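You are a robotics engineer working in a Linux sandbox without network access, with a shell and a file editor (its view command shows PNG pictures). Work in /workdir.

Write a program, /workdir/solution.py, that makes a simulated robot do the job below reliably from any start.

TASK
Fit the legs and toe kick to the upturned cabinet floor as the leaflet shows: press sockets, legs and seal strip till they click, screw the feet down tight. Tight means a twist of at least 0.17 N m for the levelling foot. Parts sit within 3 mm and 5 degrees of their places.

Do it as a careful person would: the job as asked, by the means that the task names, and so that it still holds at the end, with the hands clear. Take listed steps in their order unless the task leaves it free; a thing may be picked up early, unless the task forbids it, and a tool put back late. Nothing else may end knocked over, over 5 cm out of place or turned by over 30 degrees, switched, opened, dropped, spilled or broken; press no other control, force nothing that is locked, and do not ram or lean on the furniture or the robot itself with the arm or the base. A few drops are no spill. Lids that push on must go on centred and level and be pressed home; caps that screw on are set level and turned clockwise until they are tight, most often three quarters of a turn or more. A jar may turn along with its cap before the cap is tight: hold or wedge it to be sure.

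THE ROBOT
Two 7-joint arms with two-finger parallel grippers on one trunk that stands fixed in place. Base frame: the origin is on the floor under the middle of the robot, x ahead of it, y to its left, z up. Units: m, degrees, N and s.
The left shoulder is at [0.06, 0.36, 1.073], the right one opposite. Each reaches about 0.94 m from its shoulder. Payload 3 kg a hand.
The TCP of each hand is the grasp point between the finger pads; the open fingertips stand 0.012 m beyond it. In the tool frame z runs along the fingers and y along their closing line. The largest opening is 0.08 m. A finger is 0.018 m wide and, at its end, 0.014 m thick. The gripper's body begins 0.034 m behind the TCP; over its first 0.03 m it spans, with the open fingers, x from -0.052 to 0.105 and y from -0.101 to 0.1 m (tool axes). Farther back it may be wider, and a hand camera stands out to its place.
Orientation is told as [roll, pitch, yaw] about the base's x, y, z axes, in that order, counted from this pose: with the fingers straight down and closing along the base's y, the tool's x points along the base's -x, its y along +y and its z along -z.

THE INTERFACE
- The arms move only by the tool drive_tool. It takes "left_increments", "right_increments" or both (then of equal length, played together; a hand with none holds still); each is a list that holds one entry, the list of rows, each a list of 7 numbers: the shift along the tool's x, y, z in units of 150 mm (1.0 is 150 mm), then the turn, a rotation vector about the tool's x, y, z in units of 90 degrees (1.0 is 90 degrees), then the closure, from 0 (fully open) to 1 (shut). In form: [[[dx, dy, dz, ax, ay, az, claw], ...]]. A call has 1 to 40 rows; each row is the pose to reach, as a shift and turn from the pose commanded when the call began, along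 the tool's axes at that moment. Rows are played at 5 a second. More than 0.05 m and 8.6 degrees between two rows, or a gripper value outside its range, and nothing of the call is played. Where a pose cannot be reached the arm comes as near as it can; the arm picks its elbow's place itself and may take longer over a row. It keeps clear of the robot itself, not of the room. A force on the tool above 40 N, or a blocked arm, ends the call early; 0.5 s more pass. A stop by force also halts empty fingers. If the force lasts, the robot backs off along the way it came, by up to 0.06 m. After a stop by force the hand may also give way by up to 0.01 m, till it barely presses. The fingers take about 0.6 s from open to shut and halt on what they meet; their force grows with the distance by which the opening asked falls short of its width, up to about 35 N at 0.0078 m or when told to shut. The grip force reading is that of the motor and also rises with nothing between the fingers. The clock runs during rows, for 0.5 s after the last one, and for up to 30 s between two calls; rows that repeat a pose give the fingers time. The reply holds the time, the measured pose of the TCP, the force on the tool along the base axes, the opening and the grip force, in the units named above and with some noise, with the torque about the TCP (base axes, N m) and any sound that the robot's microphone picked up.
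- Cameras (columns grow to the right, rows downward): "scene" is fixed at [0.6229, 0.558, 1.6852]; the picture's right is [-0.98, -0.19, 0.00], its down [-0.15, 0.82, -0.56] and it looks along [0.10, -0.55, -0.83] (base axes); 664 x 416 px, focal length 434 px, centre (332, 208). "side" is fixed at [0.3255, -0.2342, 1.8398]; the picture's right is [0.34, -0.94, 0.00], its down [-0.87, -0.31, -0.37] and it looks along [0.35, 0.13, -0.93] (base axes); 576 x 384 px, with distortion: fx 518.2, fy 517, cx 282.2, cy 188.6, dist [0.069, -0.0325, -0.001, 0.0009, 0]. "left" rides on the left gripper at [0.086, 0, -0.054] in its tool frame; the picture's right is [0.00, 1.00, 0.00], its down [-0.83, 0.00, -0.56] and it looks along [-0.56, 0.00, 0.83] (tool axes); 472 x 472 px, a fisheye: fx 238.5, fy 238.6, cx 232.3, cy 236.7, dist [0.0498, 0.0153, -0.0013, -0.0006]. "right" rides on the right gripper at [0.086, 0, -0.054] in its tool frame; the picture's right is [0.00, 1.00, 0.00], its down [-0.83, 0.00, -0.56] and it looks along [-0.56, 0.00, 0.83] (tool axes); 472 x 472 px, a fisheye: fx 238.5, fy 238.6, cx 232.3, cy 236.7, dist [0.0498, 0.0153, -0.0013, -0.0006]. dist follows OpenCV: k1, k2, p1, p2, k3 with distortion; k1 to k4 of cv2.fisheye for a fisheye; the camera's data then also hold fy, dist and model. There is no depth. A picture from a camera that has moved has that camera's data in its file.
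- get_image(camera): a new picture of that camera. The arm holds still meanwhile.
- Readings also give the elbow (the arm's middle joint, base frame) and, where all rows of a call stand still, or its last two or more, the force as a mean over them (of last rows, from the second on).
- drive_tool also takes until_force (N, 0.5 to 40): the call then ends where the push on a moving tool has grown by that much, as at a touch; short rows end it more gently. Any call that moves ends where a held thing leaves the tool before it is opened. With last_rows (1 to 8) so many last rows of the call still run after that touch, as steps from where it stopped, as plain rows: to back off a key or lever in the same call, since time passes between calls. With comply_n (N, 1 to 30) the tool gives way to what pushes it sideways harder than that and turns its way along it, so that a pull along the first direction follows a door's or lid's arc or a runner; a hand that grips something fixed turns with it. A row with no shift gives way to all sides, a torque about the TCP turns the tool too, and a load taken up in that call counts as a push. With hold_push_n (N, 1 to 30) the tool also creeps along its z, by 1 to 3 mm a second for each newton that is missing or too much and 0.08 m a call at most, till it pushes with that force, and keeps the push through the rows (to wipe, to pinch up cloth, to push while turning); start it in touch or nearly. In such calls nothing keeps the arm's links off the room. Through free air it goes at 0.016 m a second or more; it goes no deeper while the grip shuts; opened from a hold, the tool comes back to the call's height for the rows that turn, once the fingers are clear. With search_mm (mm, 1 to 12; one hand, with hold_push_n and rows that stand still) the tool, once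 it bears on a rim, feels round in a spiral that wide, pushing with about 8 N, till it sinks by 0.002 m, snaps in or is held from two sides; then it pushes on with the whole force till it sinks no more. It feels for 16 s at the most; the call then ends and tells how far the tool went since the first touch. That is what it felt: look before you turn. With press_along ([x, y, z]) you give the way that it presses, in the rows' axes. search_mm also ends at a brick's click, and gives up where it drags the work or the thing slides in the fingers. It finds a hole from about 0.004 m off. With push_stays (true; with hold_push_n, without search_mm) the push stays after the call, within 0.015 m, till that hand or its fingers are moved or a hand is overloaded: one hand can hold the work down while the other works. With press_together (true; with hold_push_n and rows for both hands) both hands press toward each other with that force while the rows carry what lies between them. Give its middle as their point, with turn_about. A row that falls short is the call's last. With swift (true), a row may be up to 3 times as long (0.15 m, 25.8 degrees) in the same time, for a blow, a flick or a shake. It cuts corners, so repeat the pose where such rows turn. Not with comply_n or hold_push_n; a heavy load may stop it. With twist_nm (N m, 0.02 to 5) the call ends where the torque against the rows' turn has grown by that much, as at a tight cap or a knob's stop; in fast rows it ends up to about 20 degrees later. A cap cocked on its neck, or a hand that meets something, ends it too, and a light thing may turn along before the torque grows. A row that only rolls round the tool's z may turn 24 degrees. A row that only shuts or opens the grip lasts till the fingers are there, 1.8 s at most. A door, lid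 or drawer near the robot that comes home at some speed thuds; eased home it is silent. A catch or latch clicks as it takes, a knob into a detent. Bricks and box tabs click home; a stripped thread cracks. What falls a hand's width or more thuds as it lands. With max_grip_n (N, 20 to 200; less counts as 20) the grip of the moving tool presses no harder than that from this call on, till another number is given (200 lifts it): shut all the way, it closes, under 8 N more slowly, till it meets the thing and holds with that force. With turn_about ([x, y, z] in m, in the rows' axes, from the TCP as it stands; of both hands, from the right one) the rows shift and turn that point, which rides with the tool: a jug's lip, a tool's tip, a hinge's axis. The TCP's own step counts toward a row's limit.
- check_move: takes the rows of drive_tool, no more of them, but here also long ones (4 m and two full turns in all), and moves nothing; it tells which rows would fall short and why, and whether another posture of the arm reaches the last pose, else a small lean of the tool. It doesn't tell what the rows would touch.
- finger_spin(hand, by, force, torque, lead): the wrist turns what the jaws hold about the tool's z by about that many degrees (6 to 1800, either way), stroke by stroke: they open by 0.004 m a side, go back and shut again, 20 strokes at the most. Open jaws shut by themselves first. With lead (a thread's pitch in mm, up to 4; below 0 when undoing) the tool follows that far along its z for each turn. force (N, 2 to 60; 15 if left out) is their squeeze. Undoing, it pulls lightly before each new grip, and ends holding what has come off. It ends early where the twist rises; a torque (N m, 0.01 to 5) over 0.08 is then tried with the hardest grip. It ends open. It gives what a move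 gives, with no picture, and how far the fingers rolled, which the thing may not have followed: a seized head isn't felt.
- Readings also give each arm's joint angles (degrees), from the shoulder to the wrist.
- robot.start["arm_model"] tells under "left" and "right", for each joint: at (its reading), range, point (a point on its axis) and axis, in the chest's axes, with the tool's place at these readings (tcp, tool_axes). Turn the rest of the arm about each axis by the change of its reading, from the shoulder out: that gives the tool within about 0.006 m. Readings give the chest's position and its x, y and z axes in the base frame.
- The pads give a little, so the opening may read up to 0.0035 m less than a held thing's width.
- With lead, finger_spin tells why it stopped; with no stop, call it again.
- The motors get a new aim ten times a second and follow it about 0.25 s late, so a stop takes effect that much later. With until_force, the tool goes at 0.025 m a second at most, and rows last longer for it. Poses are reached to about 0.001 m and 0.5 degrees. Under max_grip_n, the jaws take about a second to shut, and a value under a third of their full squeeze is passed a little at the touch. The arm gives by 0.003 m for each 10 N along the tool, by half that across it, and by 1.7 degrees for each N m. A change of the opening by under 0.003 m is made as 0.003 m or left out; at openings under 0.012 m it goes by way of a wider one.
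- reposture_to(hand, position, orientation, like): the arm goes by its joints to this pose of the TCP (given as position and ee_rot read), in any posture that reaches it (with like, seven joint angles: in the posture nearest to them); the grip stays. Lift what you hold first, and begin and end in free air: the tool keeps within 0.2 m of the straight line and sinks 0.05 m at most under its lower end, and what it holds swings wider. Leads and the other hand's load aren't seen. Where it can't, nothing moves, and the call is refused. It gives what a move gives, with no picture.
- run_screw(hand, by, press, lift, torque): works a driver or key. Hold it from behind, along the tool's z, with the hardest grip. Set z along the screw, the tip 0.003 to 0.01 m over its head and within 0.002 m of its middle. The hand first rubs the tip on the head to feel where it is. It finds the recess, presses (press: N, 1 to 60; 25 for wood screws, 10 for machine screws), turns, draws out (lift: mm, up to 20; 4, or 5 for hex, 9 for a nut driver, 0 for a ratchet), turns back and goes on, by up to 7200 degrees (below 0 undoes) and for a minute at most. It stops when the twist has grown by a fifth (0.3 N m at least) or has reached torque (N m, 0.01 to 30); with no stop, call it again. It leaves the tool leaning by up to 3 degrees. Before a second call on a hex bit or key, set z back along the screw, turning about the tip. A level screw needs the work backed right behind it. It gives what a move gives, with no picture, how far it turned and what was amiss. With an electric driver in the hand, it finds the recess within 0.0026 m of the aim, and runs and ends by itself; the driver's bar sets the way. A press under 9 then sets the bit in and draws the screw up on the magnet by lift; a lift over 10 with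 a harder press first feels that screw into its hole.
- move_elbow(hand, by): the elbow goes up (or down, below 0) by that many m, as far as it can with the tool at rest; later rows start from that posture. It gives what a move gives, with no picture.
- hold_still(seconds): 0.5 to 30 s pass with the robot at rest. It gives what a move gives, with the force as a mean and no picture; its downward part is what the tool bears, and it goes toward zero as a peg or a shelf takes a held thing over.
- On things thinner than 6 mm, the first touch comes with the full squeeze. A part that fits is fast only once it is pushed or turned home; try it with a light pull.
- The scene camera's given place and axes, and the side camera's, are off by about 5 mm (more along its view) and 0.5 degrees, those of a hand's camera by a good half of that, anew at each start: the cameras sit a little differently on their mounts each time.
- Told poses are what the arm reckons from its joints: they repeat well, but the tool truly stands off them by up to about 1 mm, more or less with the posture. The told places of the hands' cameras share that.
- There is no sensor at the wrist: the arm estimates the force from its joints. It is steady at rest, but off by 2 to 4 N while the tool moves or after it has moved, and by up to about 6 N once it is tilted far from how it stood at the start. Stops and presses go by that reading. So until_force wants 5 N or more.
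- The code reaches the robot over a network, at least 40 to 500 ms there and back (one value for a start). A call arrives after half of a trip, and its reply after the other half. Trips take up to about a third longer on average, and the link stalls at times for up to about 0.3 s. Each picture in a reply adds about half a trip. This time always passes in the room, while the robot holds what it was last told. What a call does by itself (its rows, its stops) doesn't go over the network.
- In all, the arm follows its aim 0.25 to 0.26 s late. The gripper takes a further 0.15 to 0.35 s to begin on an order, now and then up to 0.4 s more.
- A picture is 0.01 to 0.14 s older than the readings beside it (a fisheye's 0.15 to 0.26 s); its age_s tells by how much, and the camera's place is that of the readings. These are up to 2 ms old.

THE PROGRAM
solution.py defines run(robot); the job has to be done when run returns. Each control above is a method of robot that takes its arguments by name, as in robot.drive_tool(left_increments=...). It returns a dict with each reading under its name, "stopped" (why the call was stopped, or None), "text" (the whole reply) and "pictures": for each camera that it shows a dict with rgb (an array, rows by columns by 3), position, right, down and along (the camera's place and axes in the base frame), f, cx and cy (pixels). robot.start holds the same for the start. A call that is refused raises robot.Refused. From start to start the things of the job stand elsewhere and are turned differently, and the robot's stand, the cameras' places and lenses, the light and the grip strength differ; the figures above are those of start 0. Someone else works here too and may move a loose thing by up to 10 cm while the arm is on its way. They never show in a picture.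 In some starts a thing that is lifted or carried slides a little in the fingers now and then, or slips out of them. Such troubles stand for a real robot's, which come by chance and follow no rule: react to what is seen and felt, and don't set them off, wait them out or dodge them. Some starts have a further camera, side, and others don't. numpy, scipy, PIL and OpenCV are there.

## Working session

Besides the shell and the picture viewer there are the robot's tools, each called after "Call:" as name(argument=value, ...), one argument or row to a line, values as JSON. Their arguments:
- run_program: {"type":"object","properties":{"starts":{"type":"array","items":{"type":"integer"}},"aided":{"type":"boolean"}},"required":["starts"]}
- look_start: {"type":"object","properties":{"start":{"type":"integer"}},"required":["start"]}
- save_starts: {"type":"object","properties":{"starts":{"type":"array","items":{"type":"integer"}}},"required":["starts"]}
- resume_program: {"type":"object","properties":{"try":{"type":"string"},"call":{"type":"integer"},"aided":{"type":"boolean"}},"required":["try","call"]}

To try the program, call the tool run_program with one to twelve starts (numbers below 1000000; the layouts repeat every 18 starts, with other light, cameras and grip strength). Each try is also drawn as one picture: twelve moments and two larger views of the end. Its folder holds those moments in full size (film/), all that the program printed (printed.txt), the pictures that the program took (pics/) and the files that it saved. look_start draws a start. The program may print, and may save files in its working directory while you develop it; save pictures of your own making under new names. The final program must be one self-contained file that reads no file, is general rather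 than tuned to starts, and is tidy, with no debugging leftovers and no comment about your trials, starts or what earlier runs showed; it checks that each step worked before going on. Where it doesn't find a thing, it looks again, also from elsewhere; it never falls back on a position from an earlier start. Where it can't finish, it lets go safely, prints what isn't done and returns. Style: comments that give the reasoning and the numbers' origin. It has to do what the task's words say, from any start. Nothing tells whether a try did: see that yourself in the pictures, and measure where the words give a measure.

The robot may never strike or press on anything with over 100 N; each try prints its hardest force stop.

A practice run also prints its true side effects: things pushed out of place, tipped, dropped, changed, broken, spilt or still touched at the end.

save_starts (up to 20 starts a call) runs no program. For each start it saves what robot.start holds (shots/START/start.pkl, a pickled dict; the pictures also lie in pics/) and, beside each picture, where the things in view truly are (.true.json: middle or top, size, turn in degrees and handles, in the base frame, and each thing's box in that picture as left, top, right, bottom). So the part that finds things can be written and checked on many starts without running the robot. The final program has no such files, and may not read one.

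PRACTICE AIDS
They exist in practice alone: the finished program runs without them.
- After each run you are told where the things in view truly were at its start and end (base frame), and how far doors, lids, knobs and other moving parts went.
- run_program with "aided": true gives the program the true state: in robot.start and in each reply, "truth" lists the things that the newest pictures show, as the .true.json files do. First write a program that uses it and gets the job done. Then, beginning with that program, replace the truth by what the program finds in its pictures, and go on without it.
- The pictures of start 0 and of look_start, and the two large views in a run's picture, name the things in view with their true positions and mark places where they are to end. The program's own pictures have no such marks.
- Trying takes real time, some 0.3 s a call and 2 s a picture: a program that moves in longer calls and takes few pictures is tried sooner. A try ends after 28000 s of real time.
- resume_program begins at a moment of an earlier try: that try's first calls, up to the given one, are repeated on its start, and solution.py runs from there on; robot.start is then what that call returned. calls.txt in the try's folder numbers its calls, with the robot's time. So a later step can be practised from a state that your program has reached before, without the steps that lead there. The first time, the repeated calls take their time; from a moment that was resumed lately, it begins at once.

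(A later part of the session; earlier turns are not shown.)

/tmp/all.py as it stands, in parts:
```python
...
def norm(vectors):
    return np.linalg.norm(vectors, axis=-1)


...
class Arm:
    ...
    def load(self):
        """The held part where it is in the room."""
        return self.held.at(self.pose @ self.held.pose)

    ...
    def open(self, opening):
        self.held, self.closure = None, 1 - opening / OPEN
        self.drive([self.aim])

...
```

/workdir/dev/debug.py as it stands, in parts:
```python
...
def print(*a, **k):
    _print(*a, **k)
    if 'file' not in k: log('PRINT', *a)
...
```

```bash
cd /workdir/dev; cat > t48.py <<'E'
# truth track of parts across the looks of a run: prints jumps of loose parts
import pickle,glob,sys,numpy as np
for run in sys.argv[1:]:
  for d in sorted(glob.glob(f'../runs/{run}*')):
    last={}
    for f in sorted(glob.glob(d+'/pics/v*.pkl')+glob.glob(d+'/v*.pkl')):
        r=pickle.load(open(f,'rb'))
        for t in r['truth'] or []:
            c=np.array(t['centre']); k=t['name']
            if k in last and 0.008<np.linalg.norm(c-last[k][0])<0.13 and c[2]<0.745 and last[k][0][2]<0.745 and abs(c[2]-last[k][0][2])<0.003:
                h=lambda p:min(np.hypot(p[0]-0.06,p[1]-s) for s in (0.36,-0.36))
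                print(d[8:],k,'calls',last[k][1],r['call'],(last[k][0][:2]*1000).round(),'->',(c[:2]*1000).round(),f'd {np.linalg.norm(c-last[k][0])*1000:.0f} reach {h(last[k][0]):.3f} {h(c):.3f} yaw {last[k][2]} {t["yaw"]}')
            last[k]=(c,r['call'],t['yaw'])
E
ls ../runs/030_start31/ | head -20 | tr '\n' ' '; python3 -c "
import pickle
r=pickle.load(open('../runs/030_start31/v020.pkl','rb')); print(r['truth'][:3])"; python3 t48.py 028 029 030 | cut -c1-170
```

```text
calls.txt film film.png log.txt pics printed.txt s100.pkl s108.pkl s119.pkl s127.pkl s135.pkl s144.pkl s160.pkl s180.pkl s189.pkl s198.pkl s219.pkl s230.pkl s240.pkl s246.pkl [{'name': 'toe kick board', 'centre': [0.693, -0.401, 0.76], 'size': [0.268, 0.066, 0.08], 'yaw': -175.0, 'tilt': 0, 'foot_top_z': [0.72, 0.8]}, {'name': 'leg socket', 'centre': [0.758, 0.143, 0.74], 'size': [0.052, 0.052, 0.04], 'yaw': -165.0, 'tilt': 0, 'foot_top_z': [0.72, 0.76]}, {'name': 'leg socket', 'centre': [0.586, 0.119, 0.74], 'size': [0.052, 0.052, 0.04], 'yaw': 83.0, 'tilt': 0, 'foot_top_z': [0.72, 0.76]}]
028_start10 leg socket calls 4 4 [615. 221.] -> [583. 129.] d 97 reach 0.572 0.572 yaw 15.0 42.0
028_start10 cabinet leg calls 4 4 [578. 346.] -> [550. 220.] d 129 reach 0.518 0.510 yaw 132.0 103.0
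028_start10 levelling foot calls 4 4 [ 586. -291.] -> [ 681. -268.] d 98 reach 0.531 0.628 yaw 50.0 -90.0
028_start10 levelling foot calls 4 4 [ 681. -268.] -> [ 778. -280.] d 98 reach 0.628 0.722 yaw -90.0 -80.0
028_start10 door plank calls 4 4 [655. 578.] -> [655. 503.] d 75 reach 0.634 0.612 yaw 0.0 0.0
028_start10 leg socket calls 7 7 [615. 221.] -> [583. 129.] d 97 reach 0.572 0.572 yaw 15.0 42.0
028_start10 cabinet leg calls 7 7 [578. 346.] -> [550. 220.] d 129 reach 0.518 0.510 yaw 132.0 103.0
028_start10 levelling foot calls 7 7 [ 586. -291.] -> [ 681. -268.] d 98 reach 0.531 0.628 yaw 50.0 -90.0
028_start10 levelling foot calls 7 7 [ 681. -268.] -> [ 778. -280.] d 98 reach 0.628 0.722 yaw -90.0 -80.0
028_start10 door plank calls 4 7 [655. 503.] -> [655. 578.] d 75 reach 0.612 0.634 yaw 0.0 0.0
028_start10 leg socket calls 9 9 [615. 221.] -> [583. 129.] d 97 reach 0.572 0.572 yaw 15.0 42.0
028_start10 cabinet leg calls 9 9 [578. 346.] -> [550. 220.] d 129 reach 0.518 0.510 yaw 132.0 103.0
028_start10 levelling foot calls 9 9 [ 586. -291.] -> [ 681. -268.] d 98 reach 0.531 0.628 yaw 50.0 -90.0
028_start10 levelling foot calls 9 9 [ 681. -268.] -> [ 778. -280.] d 98 reach 0.628 0.722 yaw -90.0 -80.0
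028_start10 leg socket calls 12 12 [615. 221.] -> [583. 129.] d 97 reach 0.572 0.572 yaw 15.0 42.0
028_start10 cabinet leg calls 12 12 [578. 346.] -> [550. 220.] d 129 reach 0.518 0.510 yaw 132.0 103.0
028_start10 levelling foot calls 12 12 [ 586. -291.] -> [ 681. -268.] d 98 reach 0.531 0.628 yaw 50.0 -90.0
028_start10 levelling foot calls 12 12 [ 681. -268.] -> [ 778. -280.] d 98 reach 0.628 0.722 yaw -90.0 -80.0
028_start10 leg socket calls 15 15 [615. 221.] -> [583. 129.] d 97 reach 0.572 0.572 yaw 15.0 42.0
028_start10 cabinet leg calls 15 15 [578. 346.] -> [550. 220.] d 129 reach 0.518 0.510 yaw 132.0 103.0
028_start10 levelling foot calls 15 15 [ 586. -291.] -> [ 681. -268.] d 98 reach 0.531 0.628 yaw 50.0 -90.0
028_start10 levelling foot calls 15 15 [ 681. -268.] -> [ 778. -280.] d 98 reach 0.628 0.722 yaw -90.0 -80.0
028_start10 leg socket calls 18 18 [615. 221.] -> [583. 129.] d 97 reach 0.572 0.572 yaw 15.0 42.0
028_start10 cabinet leg calls 18 18 [578. 346.] -> [550. 220.] d 129 reach 0.518 0.510 yaw 132.0 103.0
028_start10 levelling foot calls 18 18 [ 586. -291.] -> [ 681. -268.] d 98 reach 0.531 0.628 yaw 50.0 -90.0
028_start10 levelling foot calls 18 18 [ 681. -268.] -> [ 778. -280.] d 98 reach 0.628 0.722 yaw -90.0 -80.0
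028_start10 leg socket calls 21 21 [615. 221.] -> [583. 129.] d 97 reach 0.572 0.572 yaw 15.0 42.0
028_start10 cabinet leg calls 21 21 [578. 346.] -> [550. 220.] d 129 reach 0.518 0.510 yaw 132.0 103.0
028_start10 levelling foot calls 21 21 [ 586. -291.] -> [ 681. -268.] d 98 reach 0.531 0.628 yaw 50.0 -90.0
028_start10 levelling foot calls 21 21 [ 681. -268.] -> [ 778. -280.] d 98 reach 0.628 0.722 yaw -90.0 -80.0
028_start10 leg socket calls 31 31 [615. 221.] -> [583. 129.] d 97 reach 0.572 0.572 yaw 15.0 42.0
028_start10 cabinet leg calls 31 31 [578. 346.] -> [550. 220.] d 129 reach 0.518 0.510 yaw 132.0 103.0
028_start10 levelling foot calls 31 31 [ 586. -291.] -> [ 681. -268.] d 98 reach 0.531 0.628 yaw 50.0 -90.0
028_start10 levelling foot calls 31 31 [ 681. -268.] -> [ 778. -280.] d 98 reach 0.628 0.722 yaw -90.0 -80.0
028_start10 door plank calls 31 31 [655. 578.] -> [655. 503.] d 75 reach 0.634 0.612 yaw 0.0 0.0
028_start10 leg socket calls 33 33 [615. 221.] -> [583. 129.] d 97 reach 0.572 0.572 yaw 15.0 42.0
028_start10 cabinet leg calls 33 33 [578. 346.] -> [550. 220.] d 129 reach 0.518 0.510 yaw 132.0 103.0
028_start10 levelling foot calls 33 33 [ 586. -291.] -> [ 681. -268.] d 98 reach 0.531 0.628 yaw 50.0 -90.0
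028_start10 levelling foot calls 33 33 [ 681. -268.] -> [ 778. -280.] d 98 reach 0.628 0.722 yaw -90.0 -80.0
028_start10 door plank calls 31 33 [655. 503.] -> [655. 578.] d 75 reach 0.612 0.634 yaw 0.0 0.0
028_start10 door plank calls 33 33 [655. 578.] -> [655. 503.] d 75 reach 0.634 0.612 yaw 0.0 0.0
028_start10 leg socket calls 36 36 [615. 221.] -> [583. 129.] d 97 reach 0.572 0.572 yaw 15.0 42.0
028_start10 cabinet leg calls 36 36 [578. 346.] -> [550. 220.] d 129 reach 0.518 0.510 yaw 132.0 103.0
028_start10 levelling foot calls 36 36 [ 586. -291.] -> [ 681. -268.] d 98 reach 0.531 0.628 yaw 50.0 -90.0
028_start10 levelling foot calls 36 36 [ 681. -268.] -> [ 778. -280.] d 98 reach 0.628 0.722 yaw -90.0 -80.0
028_start10 door plank calls 33 36 [655. 503.] -> [655. 578.] d 75 reach 0.612 0.634 yaw 0.0 0.0
028_start10 door plank calls 36 36 [655. 578.] -> [655. 503.] d 75 reach 0.634 0.612 yaw 0.0 0.0
028_start10 leg socket calls 42 42 [615. 221.] -> [583. 129.] d 97 reach 0.572 0.572 yaw 15.0 42.0
028_start10 cabinet leg calls 42 42 [578. 346.] -> [550. 220.] d 129 reach 0.518 0.510 yaw 132.0 103.0
028_start10 levelling foot calls 42 42 [ 586. -291.] -> [ 681. -268.] d 98 reach 0.531 0.628 yaw 50.0 -90.0
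028_start10 levelling foot calls 42 42 [ 681. -268.] -> [ 778. -280.] d 98 reach 0.628 0.722 yaw -90.0 -80.0
028_start10 leg socket calls 44 44 [615. 221.] -> [583. 129.] d 97 reach 0.572 0.572 yaw 15.0 42.0
028_start10 cabinet leg calls 44 44 [578. 346.] -> [550. 220.] d 129 reach 0.518 0.510 yaw 132.0 103.0
028_start10 levelling foot calls 44 44 [ 586. -291.] -> [ 681. -268.] d 98 reach 0.531 0.628 yaw 50.0 -90.0
028_start10 levelling foot calls 44 44 [ 681. -268.] -> [ 778. -280.] d 98 reach 0.628 0.722 yaw -90.0 -80.0
028_start10 leg socket calls 47 47 [615. 221.] -> [583. 129.] d 97 reach 0.572 0.572 yaw 15.0 42.0
028_start10 cabinet leg calls 47 47 [578. 346.] -> [550. 220.] d 129 reach 0.518 0.510 yaw 132.0 103.0
028_start10 levelling foot calls 47 47 [ 586. -291.] -> [ 681. -268.] d 98 reach 0.531 0.628 yaw 50.0 -90.0
028_start10 levelling foot calls 47 47 [ 681. -268.] -> [ 778. -280.] d 98 reach 0.628 0.722 yaw -90.0 -80.0
028_start10 leg socket calls 50 50 [615. 221.] -> [583. 129.] d 97 reach 0.572 0.572 yaw 15.0 42.0
028_start10 cabinet leg calls 50 50 [578. 346.] -> [550. 220.] d 129 reach 0.518 0.510 yaw 132.0 103.0
028_start10 levelling foot calls 50 50 [ 586. -291.] -> [ 681. -268.] d 98 reach 0.531 0.628 yaw 50.0 -90.0
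028_start10 levelling foot calls 50 50 [ 681. -268.] -> [ 778. -280.] d 98 reach 0.628 0.722 yaw -90.0 -80.0
028_start10 leg socket calls 53 53 [615. 221.] -> [583. 129.] d 97 reach 0.572 0.572 yaw 15.0 42.0
028_start10 cabinet leg calls 53 53 [578. 346.] -> [550. 220.] d 129 reach 0.518 0.510 yaw 132.0 103.0
028_start10 levelling foot calls 53 53 [ 586. -291.] -> [ 681. -268.] d 98 reach 0.531 0.628 yaw 50.0 -90.0
028_start10 levelling foot calls 53 53 [ 681. -268.] -> [ 778. -280.] d 98 reach 0.628 0.722 yaw -90.0 -80.0
028_start10 leg socket calls 56 56 [615. 221.] -> [583. 129.] d 97 reach 0.572 0.572 yaw 15.0 42.0
028_start10 cabinet leg calls 56 56 [578. 346.] -> [550. 220.] d 129 reach 0.518 0.510 yaw 132.0 103.0
028_start10 levelling foot calls 56 56 [ 586. -291.] -> [ 681. -268.] d 98 reach 0.531 0.628 yaw 50.0 -90.0
028_start10 levelling foot calls 56 56 [ 681. -268.] -> [ 778. -280.] d 98 reach 0.628 0.722 yaw -90.0 -80.0
028_start10 leg socket calls 65 65 [615. 221.] -> [583. 129.] d 97 reach 0.572 0.572 yaw 15.0 42.0
028_start10 cabinet leg calls 65 65 [578. 346.] -> [550. 220.] d 129 reach 0.518 0.510 yaw 132.0 103.0
028_start10 levelling foot calls 65 65 [ 586. -291.] -> [ 681. -268.] d 98 reach 0.531 0.628 yaw 50.0 -90.0
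028_start10 levelling foot calls 65 65 [ 681. -268.] -> [ 778. -280.] d 98 reach 0.628 0.722 yaw -90.0 -80.0
028_start10 door plank calls 36 65 [655. 503.] -> [655. 428.] d 75 reach 0.612 0.599 yaw 0.0 0.0
028_start10 door plank calls 65 65 [655. 428.] -> [655. 503.] d 75 reach 0.599 0.612 yaw 0.0 0.0
028_start10 leg socket calls 67 67 [615. 221.] -> [583. 129.] d 97 reach 0.572 0.572 yaw 15.0 42.0
028_start10 cabinet leg calls 67 67 [578. 346.] -> [550. 220.] d 129 reach 0.518 0.510 yaw 132.0 103.0
028_start10 levelling foot calls 67 67 [ 586. -291.] -> [ 681. -268.] d 98 reach 0.531 0.628 yaw 50.0 -90.0
028_start10 levelling foot calls 67 67 [ 681. -268.] -> [ 778. -280.] d 98 reach 0.628 0.722 yaw -90.0 -80.0
028_start10 leg socket calls 70 70 [615. 221.] -> [583. 129.] d 97 reach 0.572 0.572 yaw 15.0 42.0
028_start10 cabinet leg calls 70 70 [578. 346.] -> [550. 220.] d 129 reach 0.518 0.510 yaw 132.0 103.0
028_start10 levelling foot calls 70 70 [ 586. -291.] -> [ 681. -268.] d 98 reach 0.531 0.628 yaw 50.0 -90.0
028_start10 levelling foot calls 70 70 [ 681. -268.] -> [ 778. -280.] d 98 reach 0.628 0.722 yaw -90.0 -80.0
028_start10 door plank calls 65 70 [655. 503.] -> [655. 428.] d 75 reach 0.612 0.599 yaw 0.0 0.0
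028_start10 leg socket calls 73 73 [615. 221.] -> [583. 129.] d 97 reach 0.572 0.572 yaw 15.0 42.0
028_start10 cabinet leg calls 73 73 [578. 346.] -> [550. 220.] d 129 reach 0.518 0.510 yaw 132.0 103.0
028_start10 levelling foot calls 73 73 [ 586. -291.] -> [ 681. -268.] d 98 reach 0.531 0.628 yaw 50.0 -90.0
028_start10 levelling foot calls 73 73 [ 681. -268.] -> [ 778. -280.] d 98 reach 0.628 0.722 yaw -90.0 -80.0
028_start10 cabinet leg calls 78 78 [578. 346.] -> [550. 220.] d 129 reach 0.518 0.510 yaw 132.0 103.0
028_start10 levelling foot calls 78 78 [ 586. -291.] -> [ 681. -268.] d 98 reach 0.531 0.628 yaw 50.0 -90.0
028_start10 levelling foot calls 78 78 [ 681. -268.] -> [ 778. -280.] d 98 reach 0.628 0.722 yaw -90.0 -80.0
028_start10 cabinet leg calls 81 81 [578. 346.] -> [550. 220.] d 129 reach 0.518 0.510 yaw 132.0 103.0
028_start10 levelling foot calls 81 81 [ 586. -291.] -> [ 681. -268.] d 98 reach 0.531 0.628 yaw 50.0 -90.0
028_start10 levelling foot calls 81 81 [ 681. -268.] -> [ 778. -280.] d 98 reach 0.628 0.722 yaw -90.0 -80.0
028_start10 cabinet leg calls 93 93 [578. 346.] -> [550. 220.] d 129 reach 0.518 0.510 yaw 132.0 103.0
028_start10 levelling foot calls 93 93 [ 586. -291.] -> [ 681. -268.] d 98 reach 0.531 0.628 yaw 50.0 -90.0
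028_start10 levelling foot calls 93 93 [ 681. -268.] -> [ 778. -280.] d 98 reach 0.628 0.722 yaw -90.0 -80.0
028_start10 cabinet leg calls 98 98 [578. 346.] -> [550. 220.] d 129 reach 0.518 0.510 yaw 132.0 103.0
028_start10 levelling foot calls 98 98 [ 586. -291.] -> [ 681. -268.] d 98 reach 0.531 0.628 yaw 50.0 -90.0
028_start10 levelling foot calls 98 98 [ 681. -268.] -> [ 778. -280.] d 98 reach 0.628 0.722 yaw -90.0 -80.0
028_start10 door plank calls 98 98 [655. 428.] -> [655. 503.] d 75 reach 0.599 0.612 yaw 0.0 0.0
028_start10 cabinet leg calls 102 102 [578. 346.] -> [550. 220.] d 129 reach 0.518 0.510 yaw 132.0 103.0
028_start10 levelling foot calls 102 102 [ 586. -291.] -> [ 681. -268.] d 98 reach 0.531 0.628 yaw 50.0 -90.0
028_start10 levelling foot calls 102 102 [ 681. -268.] -> [ 778. -280.] d 98 reach 0.628 0.722 yaw -90.0 -80.0
028_start10 leg socket calls 113 113 [684. 332.] -> [746. 277.] d 83 reach 0.625 0.691 yaw 15.0 -108.0
028_start10 cabinet leg calls 113 113 [578. 346.] -> [550. 220.] d 129 reach 0.518 0.510 yaw 132.0 103.0
028_start10 levelling foot calls 113 113 [ 586. -291.] -> [ 681. -268.] d 98 reach 0.531 0.628 yaw 50.0 -90.0
028_start10 levelling foot calls 113 113 [ 681. -268.] -> [ 778. -280.] d 98 reach 0.628 0.722 yaw -90.0 -80.0
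028_start10 door plank calls 98 113 [655. 503.] -> [655. 428.] d 75 reach 0.612 0.599 yaw 0.0 0.0
028_start10 leg socket calls 119 119 [684. 332.] -> [746. 277.] d 83 reach 0.625 0.691 yaw 15.0 -108.0
028_start10 cabinet leg calls 119 119 [578. 346.] -> [550. 220.] d 129 reach 0.518 0.510 yaw 132.0 103.0
028_start10 levelling foot calls 119 119 [ 586. -291.] -> [ 681. -268.] d 98 reach 0.531 0.628 yaw 50.0 -90.0
028_start10 levelling foot calls 119 119 [ 681. -268.] -> [ 778. -280.] d 98 reach 0.628 0.722 yaw -90.0 -80.0
028_start10 door plank calls 119 119 [655. 428.] -> [655. 503.] d 75 reach 0.599 0.612 yaw 0.0 0.0
028_start10 leg socket calls 121 121 [684. 332.] -> [746. 277.] d 83 reach 0.625 0.691 yaw 15.0 -108.0
028_start10 cabinet leg calls 121 121 [578. 346.] -> [550. 220.] d 129 reach 0.518 0.510 yaw 132.0 103.0
028_start10 levelling foot calls 121 121 [ 586. -291.] -> [ 681. -268.] d 98 reach 0.531 0.628 yaw 50.0 -90.0
028_start10 levelling foot calls 121 121 [ 681. -268.] -> [ 778. -280.] d 98 reach 0.628 0.722 yaw -90.0 -80.0
028_start10 leg socket calls 124 124 [684. 332.] -> [746. 277.] d 83 reach 0.625 0.691 yaw 15.0 -108.0
028_start10 cabinet leg calls 124 124 [578. 346.] -> [550. 220.] d 129 reach 0.518 0.510 yaw 132.0 103.0
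028_start10 levelling foot calls 124 124 [ 586. -291.] -> [ 681. -268.] d 98 reach 0.531 0.628 yaw 50.0 -90.0
028_start10 levelling foot calls 124 124 [ 681. -268.] -> [ 778. -280.] d 98 reach 0.628 0.722 yaw -90.0 -80.0
028_start10 door plank calls 119 124 [655. 503.] -> [655. 428.] d 75 reach 0.612 0.599 yaw 0.0 0.0
028_start10 leg socket calls 127 127 [684. 332.] -> [746. 277.] d 83 reach 0.625 0.691 yaw 15.0 -108.0
028_start10 cabinet leg calls 127 127 [578. 346.] -> [550. 220.] d 129 reach 0.518 0.510 yaw 132.0 103.0
028_start10 levelling foot calls 127 127 [ 586. -291.] -> [ 681. -268.] d 98 reach 0.531 0.628 yaw 50.0 -90.0
028_start10 levelling foot calls 127 127 [ 681. -268.] -> [ 778. -280.] d 98 reach 0.628 0.722 yaw -90.0 -80.0
028_start10 cabinet leg calls 132 132 [578. 346.] -> [550. 220.] d 129 reach 0.518 0.510 yaw 132.0 103.0
028_start10 levelling foot calls 132 132 [ 586. -291.] -> [ 681. -268.] d 98 reach 0.531 0.628 yaw 50.0 -90.0
028_start10 levelling foot calls 132 132 [ 681. -268.] -> [ 778. -280.] d 98 reach 0.628 0.722 yaw -90.0 -80.0
028_start10 cabinet leg calls 135 135 [578. 346.] -> [550. 220.] d 129 reach 0.518 0.510 yaw 132.0 103.0
028_start10 levelling foot calls 135 135 [ 586. -291.] -> [ 681. -268.] d 98 reach 0.531 0.628 yaw 50.0 -90.0
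028_start10 levelling foot calls 135 135 [ 681. -268.] -> [ 778. -280.] d 98 reach 0.628 0.722 yaw -90.0 -80.0
028_start10 cabinet leg calls 145 145 [578. 346.] -> [550. 220.] d 129 reach 0.518 0.510 yaw 132.0 103.0
028_start10 levelling foot calls 145 145 [ 586. -291.] -> [ 681. -268.] d 98 reach 0.531 0.628 yaw 50.0 -90.0
028_start10 levelling foot calls 145 145 [ 681. -268.] -> [ 778. -280.] d 98 reach 0.628 0.722 yaw -90.0 -80.0
< truncated lines 140-11224 >
...ach 0.599 0.612 yaw 0.0 0.0
030_start42 leg socket calls 68 68 [809. 323.] -> [780. 206.] d 121 reach 0.750 0.736 yaw 104.0 -167.0
030_start42 levelling foot calls 68 68 [ 579. -347.] -> [ 659. -312.] d 87 reach 0.519 0.601 yaw 168.0 -97.0
030_start42 levelling foot calls 68 68 [ 659. -312.] -> [ 755. -278.] d 102 reach 0.601 0.700 yaw -97.0 -103.0
030_start42 levelling foot calls 68 68 [ 755. -278.] -> [ 865. -290.] d 111 reach 0.700 0.808 yaw -103.0 -106.0
030_start42 leg socket calls 71 71 [809. 323.] -> [780. 206.] d 121 reach 0.750 0.736 yaw 104.0 -167.0
030_start42 levelling foot calls 71 71 [ 579. -347.] -> [ 659. -312.] d 87 reach 0.519 0.601 yaw 168.0 -97.0
030_start42 levelling foot calls 71 71 [ 659. -312.] -> [ 755. -278.] d 102 reach 0.601 0.700 yaw -97.0 -103.0
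030_start42 levelling foot calls 71 71 [ 755. -278.] -> [ 865. -290.] d 111 reach 0.700 0.808 yaw -103.0 -106.0
030_start42 door plank calls 66 71 [655. 503.] -> [655. 428.] d 75 reach 0.612 0.599 yaw 0.0 0.0
030_start42 leg socket calls 75 75 [809. 323.] -> [780. 206.] d 121 reach 0.750 0.736 yaw 104.0 -167.0
030_start42 levelling foot calls 75 75 [ 579. -347.] -> [ 659. -312.] d 87 reach 0.519 0.601 yaw 168.0 -97.0
030_start42 levelling foot calls 75 75 [ 659. -312.] -> [ 755. -278.] d 102 reach 0.601 0.700 yaw -97.0 -103.0
030_start42 levelling foot calls 75 75 [ 755. -278.] -> [ 865. -290.] d 111 reach 0.700 0.808 yaw -103.0 -106.0
030_start42 door plank calls 75 75 [655. 428.] -> [655. 503.] d 75 reach 0.599 0.612 yaw 0.0 0.0
030_start42 leg socket calls 80 80 [809. 323.] -> [780. 206.] d 121 reach 0.750 0.736 yaw 104.0 -167.0
030_start42 levelling foot calls 80 80 [ 579. -347.] -> [ 659. -312.] d 87 reach 0.519 0.601 yaw 168.0 -97.0
030_start42 levelling foot calls 80 80 [ 659. -312.] -> [ 755. -278.] d 102 reach 0.601 0.700 yaw -97.0 -103.0
030_start42 levelling foot calls 80 80 [ 755. -278.] -> [ 865. -290.] d 111 reach 0.700 0.808 yaw -103.0 -106.0
030_start42 door plank calls 75 80 [655. 503.] -> [655. 428.] d 75 reach 0.612 0.599 yaw 0.0 0.0
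030_start42 door plank calls 80 80 [655. 428.] -> [655. 503.] d 75 reach 0.599 0.612 yaw 0.0 0.0
030_start42 leg socket calls 83 83 [809. 323.] -> [780. 206.] d 121 reach 0.750 0.736 yaw 104.0 -167.0
030_start42 levelling foot calls 83 83 [ 579. -347.] -> [ 659. -312.] d 87 reach 0.519 0.601 yaw 168.0 -97.0
030_start42 levelling foot calls 83 83 [ 659. -312.] -> [ 755. -278.] d 102 reach 0.601 0.700 yaw -97.0 -103.0
030_start42 levelling foot calls 83 83 [ 755. -278.] -> [ 865. -290.] d 111 reach 0.700 0.808 yaw -103.0 -106.0
030_start42 leg socket calls 91 91 [809. 323.] -> [780. 206.] d 121 reach 0.750 0.736 yaw 104.0 -167.0
030_start42 levelling foot calls 91 91 [ 579. -347.] -> [ 659. -312.] d 87 reach 0.519 0.601 yaw 168.0 -97.0
030_start42 levelling foot calls 91 91 [ 659. -312.] -> [ 755. -278.] d 102 reach 0.601 0.700 yaw -97.0 -103.0
030_start42 levelling foot calls 91 91 [ 755. -278.] -> [ 865. -290.] d 111 reach 0.700 0.808 yaw -103.0 -106.0
030_start42 levelling foot calls 96 96 [ 579. -347.] -> [ 659. -312.] d 87 reach 0.519 0.601 yaw 168.0 -97.0
030_start42 levelling foot calls 96 96 [ 659. -312.] -> [ 755. -278.] d 102 reach 0.601 0.700 yaw -97.0 -103.0
030_start42 levelling foot calls 96 96 [ 755. -278.] -> [ 865. -290.] d 111 reach 0.700 0.808 yaw -103.0 -106.0
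030_start42 levelling foot calls 109 109 [ 579. -347.] -> [ 659. -312.] d 87 reach 0.519 0.601 yaw 168.0 -97.0
030_start42 levelling foot calls 109 109 [ 659. -312.] -> [ 755. -278.] d 102 reach 0.601 0.700 yaw -97.0 -103.0
030_start42 levelling foot calls 109 109 [ 755. -278.] -> [ 865. -290.] d 111 reach 0.700 0.808 yaw -103.0 -106.0
030_start42 levelling foot calls 114 114 [ 579. -347.] -> [ 659. -312.] d 87 reach 0.519 0.601 yaw 168.0 -97.0
030_start42 levelling foot calls 114 114 [ 659. -312.] -> [ 755. -278.] d 102 reach 0.601 0.700 yaw -97.0 -103.0
030_start42 levelling foot calls 114 114 [ 755. -278.] -> [ 865. -290.] d 111 reach 0.700 0.808 yaw -103.0 -106.0
030_start42 levelling foot calls 116 116 [ 579. -347.] -> [ 659. -312.] d 87 reach 0.519 0.601 yaw 168.0 -97.0
030_start42 levelling foot calls 116 116 [ 659. -312.] -> [ 755. -278.] d 102 reach 0.601 0.700 yaw -97.0 -103.0
030_start42 levelling foot calls 116 116 [ 755. -278.] -> [ 865. -290.] d 111 reach 0.700 0.808 yaw -103.0 -106.0
030_start42 levelling foot calls 127 127 [ 579. -347.] -> [ 659. -312.] d 87 reach 0.519 0.601 yaw 168.0 -97.0
030_start42 levelling foot calls 127 127 [ 659. -312.] -> [ 755. -278.] d 102 reach 0.601 0.700 yaw -97.0 -103.0
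030_start42 levelling foot calls 127 127 [ 755. -278.] -> [ 865. -290.] d 111 reach 0.700 0.808 yaw -103.0 -106.0
030_start42 door plank calls 80 127 [655. 503.] -> [655. 428.] d 75 reach 0.612 0.599 yaw 0.0 0.0
030_start42 levelling foot calls 132 132 [ 579. -347.] -> [ 659. -312.] d 87 reach 0.519 0.601 yaw 168.0 -97.0
030_start42 levelling foot calls 132 132 [ 659. -312.] -> [ 755. -278.] d 102 reach 0.601 0.700 yaw -97.0 -103.0
030_start42 levelling foot calls 132 132 [ 755. -278.] -> [ 865. -290.] d 111 reach 0.700 0.808 yaw -103.0 -106.0
030_start42 levelling foot calls 135 135 [ 579. -347.] -> [ 659. -312.] d 87 reach 0.519 0.601 yaw 168.0 -97.0
030_start42 levelling foot calls 135 135 [ 659. -312.] -> [ 755. -278.] d 102 reach 0.601 0.700 yaw -97.0 -103.0
030_start42 levelling foot calls 135 135 [ 755. -278.] -> [ 865. -290.] d 111 reach 0.700 0.808 yaw -103.0 -106.0
030_start42 levelling foot calls 143 143 [ 579. -347.] -> [ 659. -312.] d 87 reach 0.519 0.601 yaw 168.0 -97.0
030_start42 levelling foot calls 143 143 [ 659. -312.] -> [ 755. -278.] d 102 reach 0.601 0.700 yaw -97.0 -103.0
030_start42 levelling foot calls 143 143 [ 755. -278.] -> [ 865. -290.] d 111 reach 0.700 0.808 yaw -103.0 -106.0
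030_start42 levelling foot calls 148 148 [ 579. -347.] -> [ 659. -312.] d 87 reach 0.519 0.601 yaw 168.0 -97.0
030_start42 levelling foot calls 148 148 [ 659. -312.] -> [ 755. -278.] d 102 reach 0.601 0.700 yaw -97.0 -103.0
030_start42 levelling foot calls 148 148 [ 755. -278.] -> [ 865. -290.] d 111 reach 0.700 0.808 yaw -103.0 -106.0
030_start42 levelling foot calls 152 152 [ 579. -347.] -> [ 659. -312.] d 87 reach 0.519 0.601 yaw 168.0 -97.0
030_start42 levelling foot calls 152 152 [ 659. -312.] -> [ 755. -278.] d 102 reach 0.601 0.700 yaw -97.0 -103.0
030_start42 levelling foot calls 152 152 [ 755. -278.] -> [ 865. -290.] d 111 reach 0.700 0.808 yaw -103.0 -106.0
030_start42 levelling foot calls 161 161 [ 579. -347.] -> [ 659. -312.] d 87 reach 0.519 0.601 yaw 168.0 -97.0
030_start42 levelling foot calls 161 161 [ 659. -312.] -> [ 755. -278.] d 102 reach 0.601 0.700 yaw -97.0 -103.0
030_start42 levelling foot calls 161 161 [ 755. -278.] -> [ 865. -290.] d 111 reach 0.700 0.808 yaw -103.0 -106.0
030_start42 levelling foot calls 175 175 [ 579. -347.] -> [ 659. -312.] d 87 reach 0.519 0.601 yaw 168.0 -97.0
030_start42 levelling foot calls 175 175 [ 659. -312.] -> [ 755. -278.] d 102 reach 0.601 0.700 yaw -97.0 -103.0
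030_start42 levelling foot calls 175 175 [ 755. -278.] -> [ 865. -290.] d 111 reach 0.700 0.808 yaw -103.0 -106.0
030_start42 levelling foot calls 189 189 [ 579. -347.] -> [ 659. -312.] d 87 reach 0.519 0.601 yaw 168.0 -97.0
030_start42 levelling foot calls 189 189 [ 659. -312.] -> [ 755. -278.] d 102 reach 0.601 0.700 yaw -97.0 -103.0
030_start42 levelling foot calls 189 189 [ 755. -278.] -> [ 865. -290.] d 111 reach 0.700 0.808 yaw -103.0 -106.0
030_start42 levelling foot calls 193 193 [ 579. -347.] -> [ 659. -312.] d 87 reach 0.519 0.601 yaw 168.0 -97.0
030_start42 levelling foot calls 193 193 [ 659. -312.] -> [ 755. -278.] d 102 reach 0.601 0.700 yaw -97.0 -103.0
030_start42 levelling foot calls 193 193 [ 755. -278.] -> [ 865. -290.] d 111 reach 0.700 0.808 yaw -103.0 -106.0
030_start42 levelling foot calls 208 208 [ 579. -347.] -> [ 659. -312.] d 87 reach 0.519 0.601 yaw 168.0 -97.0
030_start42 levelling foot calls 208 208 [ 659. -312.] -> [ 755. -278.] d 102 reach 0.601 0.700 yaw -97.0 -103.0
030_start42 levelling foot calls 208 208 [ 755. -278.] -> [ 865. -290.] d 111 reach 0.700 0.808 yaw -103.0 -106.0
030_start42 levelling foot calls 222 222 [ 579. -347.] -> [ 659. -312.] d 87 reach 0.519 0.601 yaw 168.0 -97.0
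030_start42 levelling foot calls 222 222 [ 659. -312.] -> [ 755. -278.] d 102 reach 0.601 0.700 yaw -97.0 -103.0
030_start42 levelling foot calls 222 222 [ 755. -278.] -> [ 865. -290.] d 111 reach 0.700 0.808 yaw -103.0 -106.0
030_start42 levelling foot calls 232 232 [ 579. -347.] -> [ 659. -312.] d 87 reach 0.519 0.601 yaw 168.0 -97.0
030_start42 levelling foot calls 232 232 [ 659. -312.] -> [ 755. -278.] d 102 reach 0.601 0.700 yaw -97.0 -103.0
030_start42 levelling foot calls 232 232 [ 755. -278.] -> [ 865. -290.] d 111 reach 0.700 0.808 yaw -103.0 -106.0
030_start42 levelling foot calls 237 237 [ 579. -347.] -> [ 659. -312.] d 87 reach 0.519 0.601 yaw 168.0 -97.0
030_start42 levelling foot calls 237 237 [ 659. -312.] -> [ 755. -278.] d 102 reach 0.601 0.700 yaw -97.0 -103.0
030_start42 levelling foot calls 237 237 [ 755. -278.] -> [ 865. -290.] d 111 reach 0.700 0.808 yaw -103.0 -106.0
030_start42 levelling foot calls 245 245 [ 579. -347.] -> [ 659. -312.] d 87 reach 0.519 0.601 yaw 168.0 -97.0
030_start42 levelling foot calls 245 245 [ 659. -312.] -> [ 755. -278.] d 102 reach 0.601 0.700 yaw -97.0 -103.0
030_start42 levelling foot calls 245 245 [ 755. -278.] -> [ 865. -290.] d 111 reach 0.700 0.808 yaw -103.0 -106.0
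030_start42 levelling foot calls 257 257 [ 579. -347.] -> [ 659. -312.] d 87 reach 0.519 0.601 yaw 168.0 -97.0
030_start42 levelling foot calls 257 257 [ 659. -312.] -> [ 755. -278.] d 102 reach 0.601 0.700 yaw -97.0 -103.0
030_start42 levelling foot calls 257 257 [ 755. -278.] -> [ 865. -290.] d 111 reach 0.700 0.808 yaw -103.0 -106.0
030_start42 levelling foot calls 267 267 [ 579. -347.] -> [ 659. -312.] d 87 reach 0.519 0.601 yaw 168.0 -97.0
030_start42 levelling foot calls 267 267 [ 659. -312.] -> [ 755. -278.] d 102 reach 0.601 0.700 yaw -97.0 -103.0
030_start42 levelling foot calls 267 267 [ 755. -278.] -> [ 865. -290.] d 111 reach 0.700 0.808 yaw -103.0 -106.0
030_start42 levelling foot calls 272 272 [ 579. -347.] -> [ 659. -312.] d 87 reach 0.519 0.601 yaw 168.0 -97.0
030_start42 levelling foot calls 272 272 [ 659. -312.] -> [ 755. -278.] d 102 reach 0.601 0.700 yaw -97.0 -103.0
030_start42 levelling foot calls 272 272 [ 755. -278.] -> [ 865. -290.] d 111 reach 0.700 0.808 yaw -103.0 -106.0
030_start42 levelling foot calls 281 281 [ 579. -347.] -> [ 659. -312.] d 87 reach 0.519 0.601 yaw 168.0 -97.0
030_start42 levelling foot calls 281 281 [ 659. -312.] -> [ 755. -278.] d 102 reach 0.601 0.700 yaw -97.0 -103.0
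030_start42 levelling foot calls 281 281 [ 755. -278.] -> [ 865. -290.] d 111 reach 0.700 0.808 yaw -103.0 -106.0
030_start42 levelling foot calls 294 294 [ 579. -347.] -> [ 659. -312.] d 87 reach 0.519 0.601 yaw 168.0 -97.0
030_start42 levelling foot calls 294 294 [ 659. -312.] -> [ 755. -278.] d 102 reach 0.601 0.700 yaw -97.0 -103.0
030_start42 levelling foot calls 294 294 [ 755. -278.] -> [ 865. -290.] d 111 reach 0.700 0.808 yaw -103.0 -106.0
030_start42 levelling foot calls 307 307 [ 579. -347.] -> [ 659. -312.] d 87 reach 0.519 0.601 yaw 168.0 -97.0
030_start42 levelling foot calls 307 307 [ 659. -312.] -> [ 755. -278.] d 102 reach 0.601 0.700 yaw -97.0 -103.0
030_start42 levelling foot calls 307 307 [ 755. -278.] -> [ 865. -290.] d 111 reach 0.700 0.808 yaw -103.0 -106.0
030_start42 levelling foot calls 311 311 [ 579. -347.] -> [ 659. -312.] d 87 reach 0.519 0.601 yaw 168.0 -97.0
030_start42 levelling foot calls 311 311 [ 659. -312.] -> [ 755. -278.] d 102 reach 0.601 0.700 yaw -97.0 -103.0
030_start42 levelling foot calls 311 311 [ 755. -278.] -> [ 865. -290.] d 111 reach 0.700 0.808 yaw -103.0 -106.0
030_start42 levelling foot calls 320 320 [ 579. -347.] -> [ 659. -312.] d 87 reach 0.519 0.601 yaw 168.0 -97.0
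030_start42 levelling foot calls 320 320 [ 659. -312.] -> [ 755. -278.] d 102 reach 0.601 0.700 yaw -97.0 -103.0
030_start42 levelling foot calls 320 320 [ 755. -278.] -> [ 865. -290.] d 111 reach 0.700 0.808 yaw -103.0 -106.0
030_start42 door plank calls 320 320 [655. 578.] -> [655. 503.] d 75 reach 0.634 0.612 yaw 0.0 0.0
030_start42 levelling foot calls 326 326 [ 579. -347.] -> [ 659. -312.] d 87 reach 0.519 0.601 yaw 168.0 -97.0
030_start42 levelling foot calls 326 326 [ 659. -312.] -> [ 755. -278.] d 102 reach 0.601 0.700 yaw -97.0 -103.0
030_start42 levelling foot calls 326 326 [ 755. -278.] -> [ 865. -290.] d 111 reach 0.700 0.808 yaw -103.0 -106.0
030_start42 door plank calls 320 326 [655. 503.] -> [655. 578.] d 75 reach 0.612 0.634 yaw 0.0 0.0
030_start42 door plank calls 326 326 [655. 578.] -> [655. 503.] d 75 reach 0.634 0.612 yaw 0.0 0.0
030_start42 levelling foot calls 331 331 [ 579. -347.] -> [ 659. -312.] d 87 reach 0.519 0.601 yaw 168.0 -97.0
030_start42 levelling foot calls 331 331 [ 659. -312.] -> [ 755. -278.] d 102 reach 0.601 0.700 yaw -97.0 -103.0
030_start42 levelling foot calls 331 331 [ 755. -278.] -> [ 865. -290.] d 111 reach 0.700 0.808 yaw -103.0 -106.0
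030_start42 door plank calls 326 331 [655. 503.] -> [655. 578.] d 75 reach 0.612 0.634 yaw 0.0 0.0
030_start42 levelling foot calls 337 337 [ 579. -347.] -> [ 659. -312.] d 87 reach 0.519 0.601 yaw 168.0 -97.0
030_start42 levelling foot calls 337 337 [ 659. -312.] -> [ 755. -278.] d 102 reach 0.601 0.700 yaw -97.0 -103.0
030_start42 levelling foot calls 337 337 [ 755. -278.] -> [ 865. -290.] d 111 reach 0.700 0.808 yaw -103.0 -106.0
030_start42 levelling foot calls 342 342 [ 659. -312.] -> [ 755. -278.] d 102 reach 0.601 0.700 yaw -97.0 -103.0
030_start42 levelling foot calls 342 342 [ 755. -278.] -> [ 865. -290.] d 111 reach 0.700 0.808 yaw -103.0 -106.0
030_start42 levelling foot calls 347 347 [ 659. -312.] -> [ 755. -278.] d 102 reach 0.601 0.700 yaw -97.0 -103.0
030_start42 levelling foot calls 347 347 [ 755. -278.] -> [ 865. -290.] d 111 reach 0.700 0.808 yaw -103.0 -106.0
030_start42 levelling foot calls 406 406 [ 659. -312.] -> [ 755. -278.] d 102 reach 0.601 0.700 yaw -97.0 -103.0
030_start42 levelling foot calls 406 406 [ 755. -278.] -> [ 865. -290.] d 111 reach 0.700 0.808 yaw -103.0 -106.0
030_start42 levelling foot calls 409 409 [ 659. -312.] -> [ 755. -278.] d 102 reach 0.601 0.700 yaw -97.0 -103.0
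030_start42 levelling foot calls 409 409 [ 755. -278.] -> [ 865. -290.] d 111 reach 0.700 0.808 yaw -103.0 -106.0
030_start42 door plank calls 642 642 [655. 578.] -> [655. 503.] d 75 reach 0.634 0.612 yaw 0.0 0.0
030_start42 door plank calls 642 647 [655. 503.] -> [655. 578.] d 75 reach 0.612 0.634 yaw 0.0 0.0
030_start42 door plank calls 647 647 [655. 578.] -> [655. 503.] d 75 reach 0.634 0.612 yaw 0.0 0.0
030_start42 door plank calls 647 653 [655. 503.] -> [655. 578.] d 75 reach 0.612 0.634 yaw 0.0 0.0
```

```bash
cd /workdir/dev; cat > t48.py <<'E'
# resting places on the table that show up only after the set-up
import pickle,glob,sys,numpy as np
h=lambda p:min(np.hypot(p[0]-0.06,p[1]-s) for s in (0.36,-0.36))
for run in sys.argv[1:]:
  for d in sorted(glob.glob(f'../runs/{run}*')):
    known=[]; out=[]
    for f in sorted(glob.glob(d+'/v*.pkl')):
        r=pickle.load(open(f,'rb'))
        for t in r['truth'] or []:
            c=np.array(t['centre']); k=t['name']
            if t['foot_top_z'][0]>0.7215 or not any(w in k for w in ('socket','leg','foot','kick','strip')): continue
            if not any(k==kk and np.linalg.norm(c-cc)<0.008 for kk,cc in known):
                known.append((k,c))
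                if r['call']>95 and h(c)>0.8: out.append(f"{k.split()[-1]}@{r['call']} {(c[:2]*1000).round().astype(int)} r{h(c):.3f}")
    if out: print(d[8:],' | '.join(out))
E
python3 t48.py 027 028 029 030 | head -30 | cut -c1-220
```

```text
027_start0 socket@163 [971 362] r0.911
029_start23 foot@458 [1064 -608] r1.034
029_start24 foot@793 [823 -58] r0.821
030_start31 leg@357 [959 229] r0.908
030_start32 leg@280 [967 276] r0.911
030_start40 foot@593 [ 932 -278] r0.876
```

```bash
cd /workdir/dev; ./C 030_start31 348 358 | grep -v tumbled | sed 's/ J \[.*//' | cut -c1-170 | head -20; grep -h "take Grasp(right foot" ../runs/029_start22/log.txt ../runs/028_start4/log.txt ../runs/027_start4/log.txt 2>/dev/null| cut -c1-170; python3 - <<'E'
import pickle,glob,numpy as np
for d in ('030_start31','030_start32','028_start10','028_start11','028_start8','029_start18','029_start19','029_start21','028_start15','028_start17'):
    seen=set()
    for f in sorted(glob.glob(f'../runs/{d}/v*.pkl')):
        r=pickle.load(open(f,'rb'))
        for t in r['truth'] or []:
            if 'cabinet leg' in t['name'] and t['centre'][0]>0.86 and t['centre'][2]<0.74:
                k=(tuple(np.round(t['centre'],2)),round(t['yaw']/5))
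                if k not in seen: seen.add(k); print(d,r['call'],t['centre'],t['yaw'],t['tilt'],t['size'])
E
```

```text
[ 348 763.2] . r 5 [645.1 15.4 859. ] [-0.7, 4.6, 75.2] F [0.1, -0.2, -0.4] T [-0.09, -0.1, 0.05] o 0.0451 0.1
[ 348 763.2] ADVANCE leg 3
[ 348 763.2] > choose_grasp list function 3
[ 348 763.2] > choose_grasp list function
[ 348 763.2] > choose_grasp list function
[ 348 763.2] < choose_grasp Grasp(left leg90@[934.7 293.5 736.9] g0 AWKWARD [933.73 310.8 749.48] lean [ 6.17 -41.17] yaw -151.8 cost 116) 8.4s 
[ 348 763.2] > take Grasp(left leg90@[934.7 293.5 736.9] g0 AWKWARD [933.73 310.8 749.48] lean [ 6.17 -41.17] yaw -151.8 cost 116)
[ 349 773.6] . r 6 [ 643.9 -155.8 938.3] [-1.4, 2.5, 46.3] F [-1.1, 0.6, -0.2] T [-0.08, -0.24, 0.19] o 0.0451 0.2
[ 350 775.6] . r 6 [ 641.7 -360.9 1017.8] [-0.5, 0.3, 11.6] F [-0.5, 0.7, -0.4] T [-0.06, -0.16, 0.02] o 0.0451 0.0
[ 351 777.1] . r 4 [ 640.4 -429.4 1030.5] [-0.3, -0.1, 0.2] F [-0.5, 0.6, -0.2] T [-0.04, -0.17, 0.04] o 0.0451 0.0
[ 352 779.8] . l 6 [661.2 507. 992.1] [5.7, -6.3, -32.1] F [0.6, 0.2, -0.6] T [-0.11, 0.2, -0.23] o 0.0801 0.1
[ 353 782.0] . l 6 [735. 443.4 935.7] [18.7, -3.7, -70.2] F [1.0, -0.1, -1.0] T [-0.07, 0.15, -0.44] o 0.0801 0.0
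[ 354 784.3] . l 6 [808. 380. 878.8] [26.9, 12.7, -104.2] F [2.2, 0.6, 0.8] T [-0.05, 0.11, -0.23] o 0.0801 0.0
[ 355 786.3] . l 6 [882. 315.4 822.7] [19.7, 35.2, -139.6] F [1.5, 0.1, 2.1] T [0.0, 0.37, -0.41] o 0.0801 0.1
[ 356 787.7] . l 3 [894.2 304.8 793.7] [16.7, 38.9, -145.8] F [2.5, -0.3, 0.8] T [-0.01, 0.32, -0.34] o 0.0801 0.1
[ 357 787.7] look 53 left 
[ 357 787.7] PRINT Trouble: the leg is not where it was.
[ 357 787.7] > back_off
[ 358 789.2] . l 1 [894.2 305. 793.7] [16.7, 38.9, -145.8] F [2.5, -0.3, 0.8] T [-0.02, 0.32, -0.34] o 0.0801 0.1
030_start31 4 [0.935, 0.294, 0.736] 67.0 90 [0.032, 0.032, 0.074]
030_start31 357 [0.959, 0.229, 0.736] -12.0 90 [0.032, 0.032, 0.074]
030_start32 4 [0.921, 0.32, 0.736] -88.0 90 [0.032, 0.032, 0.074]
030_start32 280 [0.967, 0.276, 0.736] 20.0 90 [0.032, 0.032, 0.074]
028_start10 4 [0.934, 0.234, 0.736] -3.0 90 [0.032, 0.032, 0.074]
028_start11 4 [0.93, 0.255, 0.736] -77.0 90 [0.032, 0.032, 0.074]
028_start8 4 [0.93, 0.313, 0.736] -72.0 90 [0.032, 0.032, 0.074]
029_start18 4 [0.917, 0.25, 0.736] 176.0 90 [0.032, 0.032, 0.074]
029_start19 4 [0.934, 0.252, 0.736] 170.0 90 [0.032, 0.032, 0.074]
029_start21 4 [0.931, 0.374, 0.736] 160.0 90 [0.032, 0.032, 0.074]
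028_start15 4 [0.89, 0.267, 0.736] 174.0 90 [0.032, 0.032, 0.074]
028_start17 3 [0.897, 0.264, 0.736] 32.0 90 [0.032, 0.032, 0.074]
```

```bash
cd /workdir/dev; for r in 029_start22 030_start40; do grep "< set_up" ../runs/$r/log.txt | sed 's/.*clutter//; s/  */ /g' | cut -c1-600; grep -h "> take.*foot\|PRINT" ../runs/$r/log.txt | cut -c1-150 | head -8; done; python3 - <<'E'
import json,glob,numpy as np
h=lambda p:min(np.hypot(p[0]-0.06,p[1]-s) for s in (0.36,-0.36))
for s in range(18):
    L={}
    for f in glob.glob(f'../shots/{s}/pics/*.true.json'):
        d=json.load(open(f)); d=d if isinstance(d,list) else d.get('things',d)
        for t in d:
            c=t.get('centre') or t.get('middle')
            if c and any(w in t['name'] for w in ('socket','leg','foot','kick','strip')) and 'leaflet' not in t['name'] and h(c)>0.80: L[tuple(np.round(c[:2],2))]=f"{t['name'].split()[-1]} {np.round(np.array(c[:2])*1000).astype(int)} r{h(c):.3f}"
    print(s,' | '.join(L.values()))
E
```

```text
[  12   24.2] PRINT Trouble: the cabinet floor was not found.
[  22   47.7] PRINT Trouble: the cabinet floor was not found.
[  32   71.1] PRINT Trouble: the cabinet floor was not found.
[  34   78.1] PRINT Not done: socket, socket, socket, socket, leg, leg, leg, leg, toe kick, foot, foot, foot, foot, seal strip.
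 1928 leg90@[653.3 209.2 736.4] | leg90@[872.1 308. 736.4] | leg90@[730.8 131.9 736.4] | foot@[ 938.4 -310.5 736.3] | leg90@[754.2 226.4 736.4] | socket@[688.4 338.1 740.3] | toe kick@[ 693.5 -403. 760.3] | foot@[ 579.3 -321.6 736.3] | seal strip@[ 665.2 -491.1 730.8] | foot@[ 764.6 -311.1 736.3] | socket@[571.7 305.8 740.3] | foot@[ 678.2 -321.9 736.3] | socket@[579.2 207.8 740.3] | socket@[570.5 113.1 740.3]
[ 329  631.1] > take Grasp(right foot@[ 677.2 -321.3  736.3] g0 [ 676.93 -321.49  750.04] lean [ 3.54 -3.54] yaw 45.0 cost 30)
[ 408  798.0] > take Grasp(right foot@[ 763.1 -311.6  736.3] g0 [ 763.08 -311.64  750.05] lean [0. 0.] yaw 45.0 cost 9)
[ 493  969.6] > take Grasp(right foot@[ 579.1 -321.8  736.3] g0 [ 579.11 -321.75  750.05] lean [0. 0.] yaw 45.0 cost 9)
[ 568 1125.5] > take Grasp(right foot@[ 938.4 -310.5  736.3] g0 AWKWARD [ 929.85 -305.57  761.83] lean [ 24.56 -45.18] yaw -161.3 cost 109)
[ 580 1152.8] PRINT Trouble: the right hand did not get hold of the foot.
[ 600 1182.8] PRINT Trouble: no foot is in sight and in reach.
[ 612 1220.1] PRINT Trouble: no foot is in sight and in reach.
[ 624 1257.9] PRINT Trouble: no foot is in sight and in reach.
0 socket [925 328] r0.866 | leg [917 250] r0.864 | foot [ 891 -347] r0.831
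1 leg [934 252] r0.881 | foot [ 869 -288] r0.812
2 leg [876 356] r0.816
3 leg [931 374] r0.871 | foot [ 896 -350] r0.836
4 leg [873 308] r0.815 | foot [ 940 -311] r0.881
5 socket [910 328] r0.851 | leg [837  81] r0.826 | foot [ 902 -366] r0.842
6 leg [917 258] r0.863 | foot [ 865 -289] r0.808
7 socket [862 374] r0.802 | foot [ 911 -276] r0.855
8 leg [930 313] r0.871 | foot [ 862 -305] r0.804
9 foot [ 885 -345] r0.825
10 leg [934 234] r0.883 | foot [ 913 -360] r0.853
11 leg [930 255] r0.876 | foot [ 917 -317] r0.858
12 socket [904 230] r0.854 | foot [ 913 -346] r0.853
13 leg [935 294] r0.877 | foot [ 884 -381] r0.824
14 leg [921 320] r0.862 | foot [ 912 -310] r0.853
15 leg [890 267] r0.835
16 leg [851 234] r0.801 | foot [ 902 -325] r0.843
17 leg [897 264] r0.842 | foot [ 862 -286] r0.805
```

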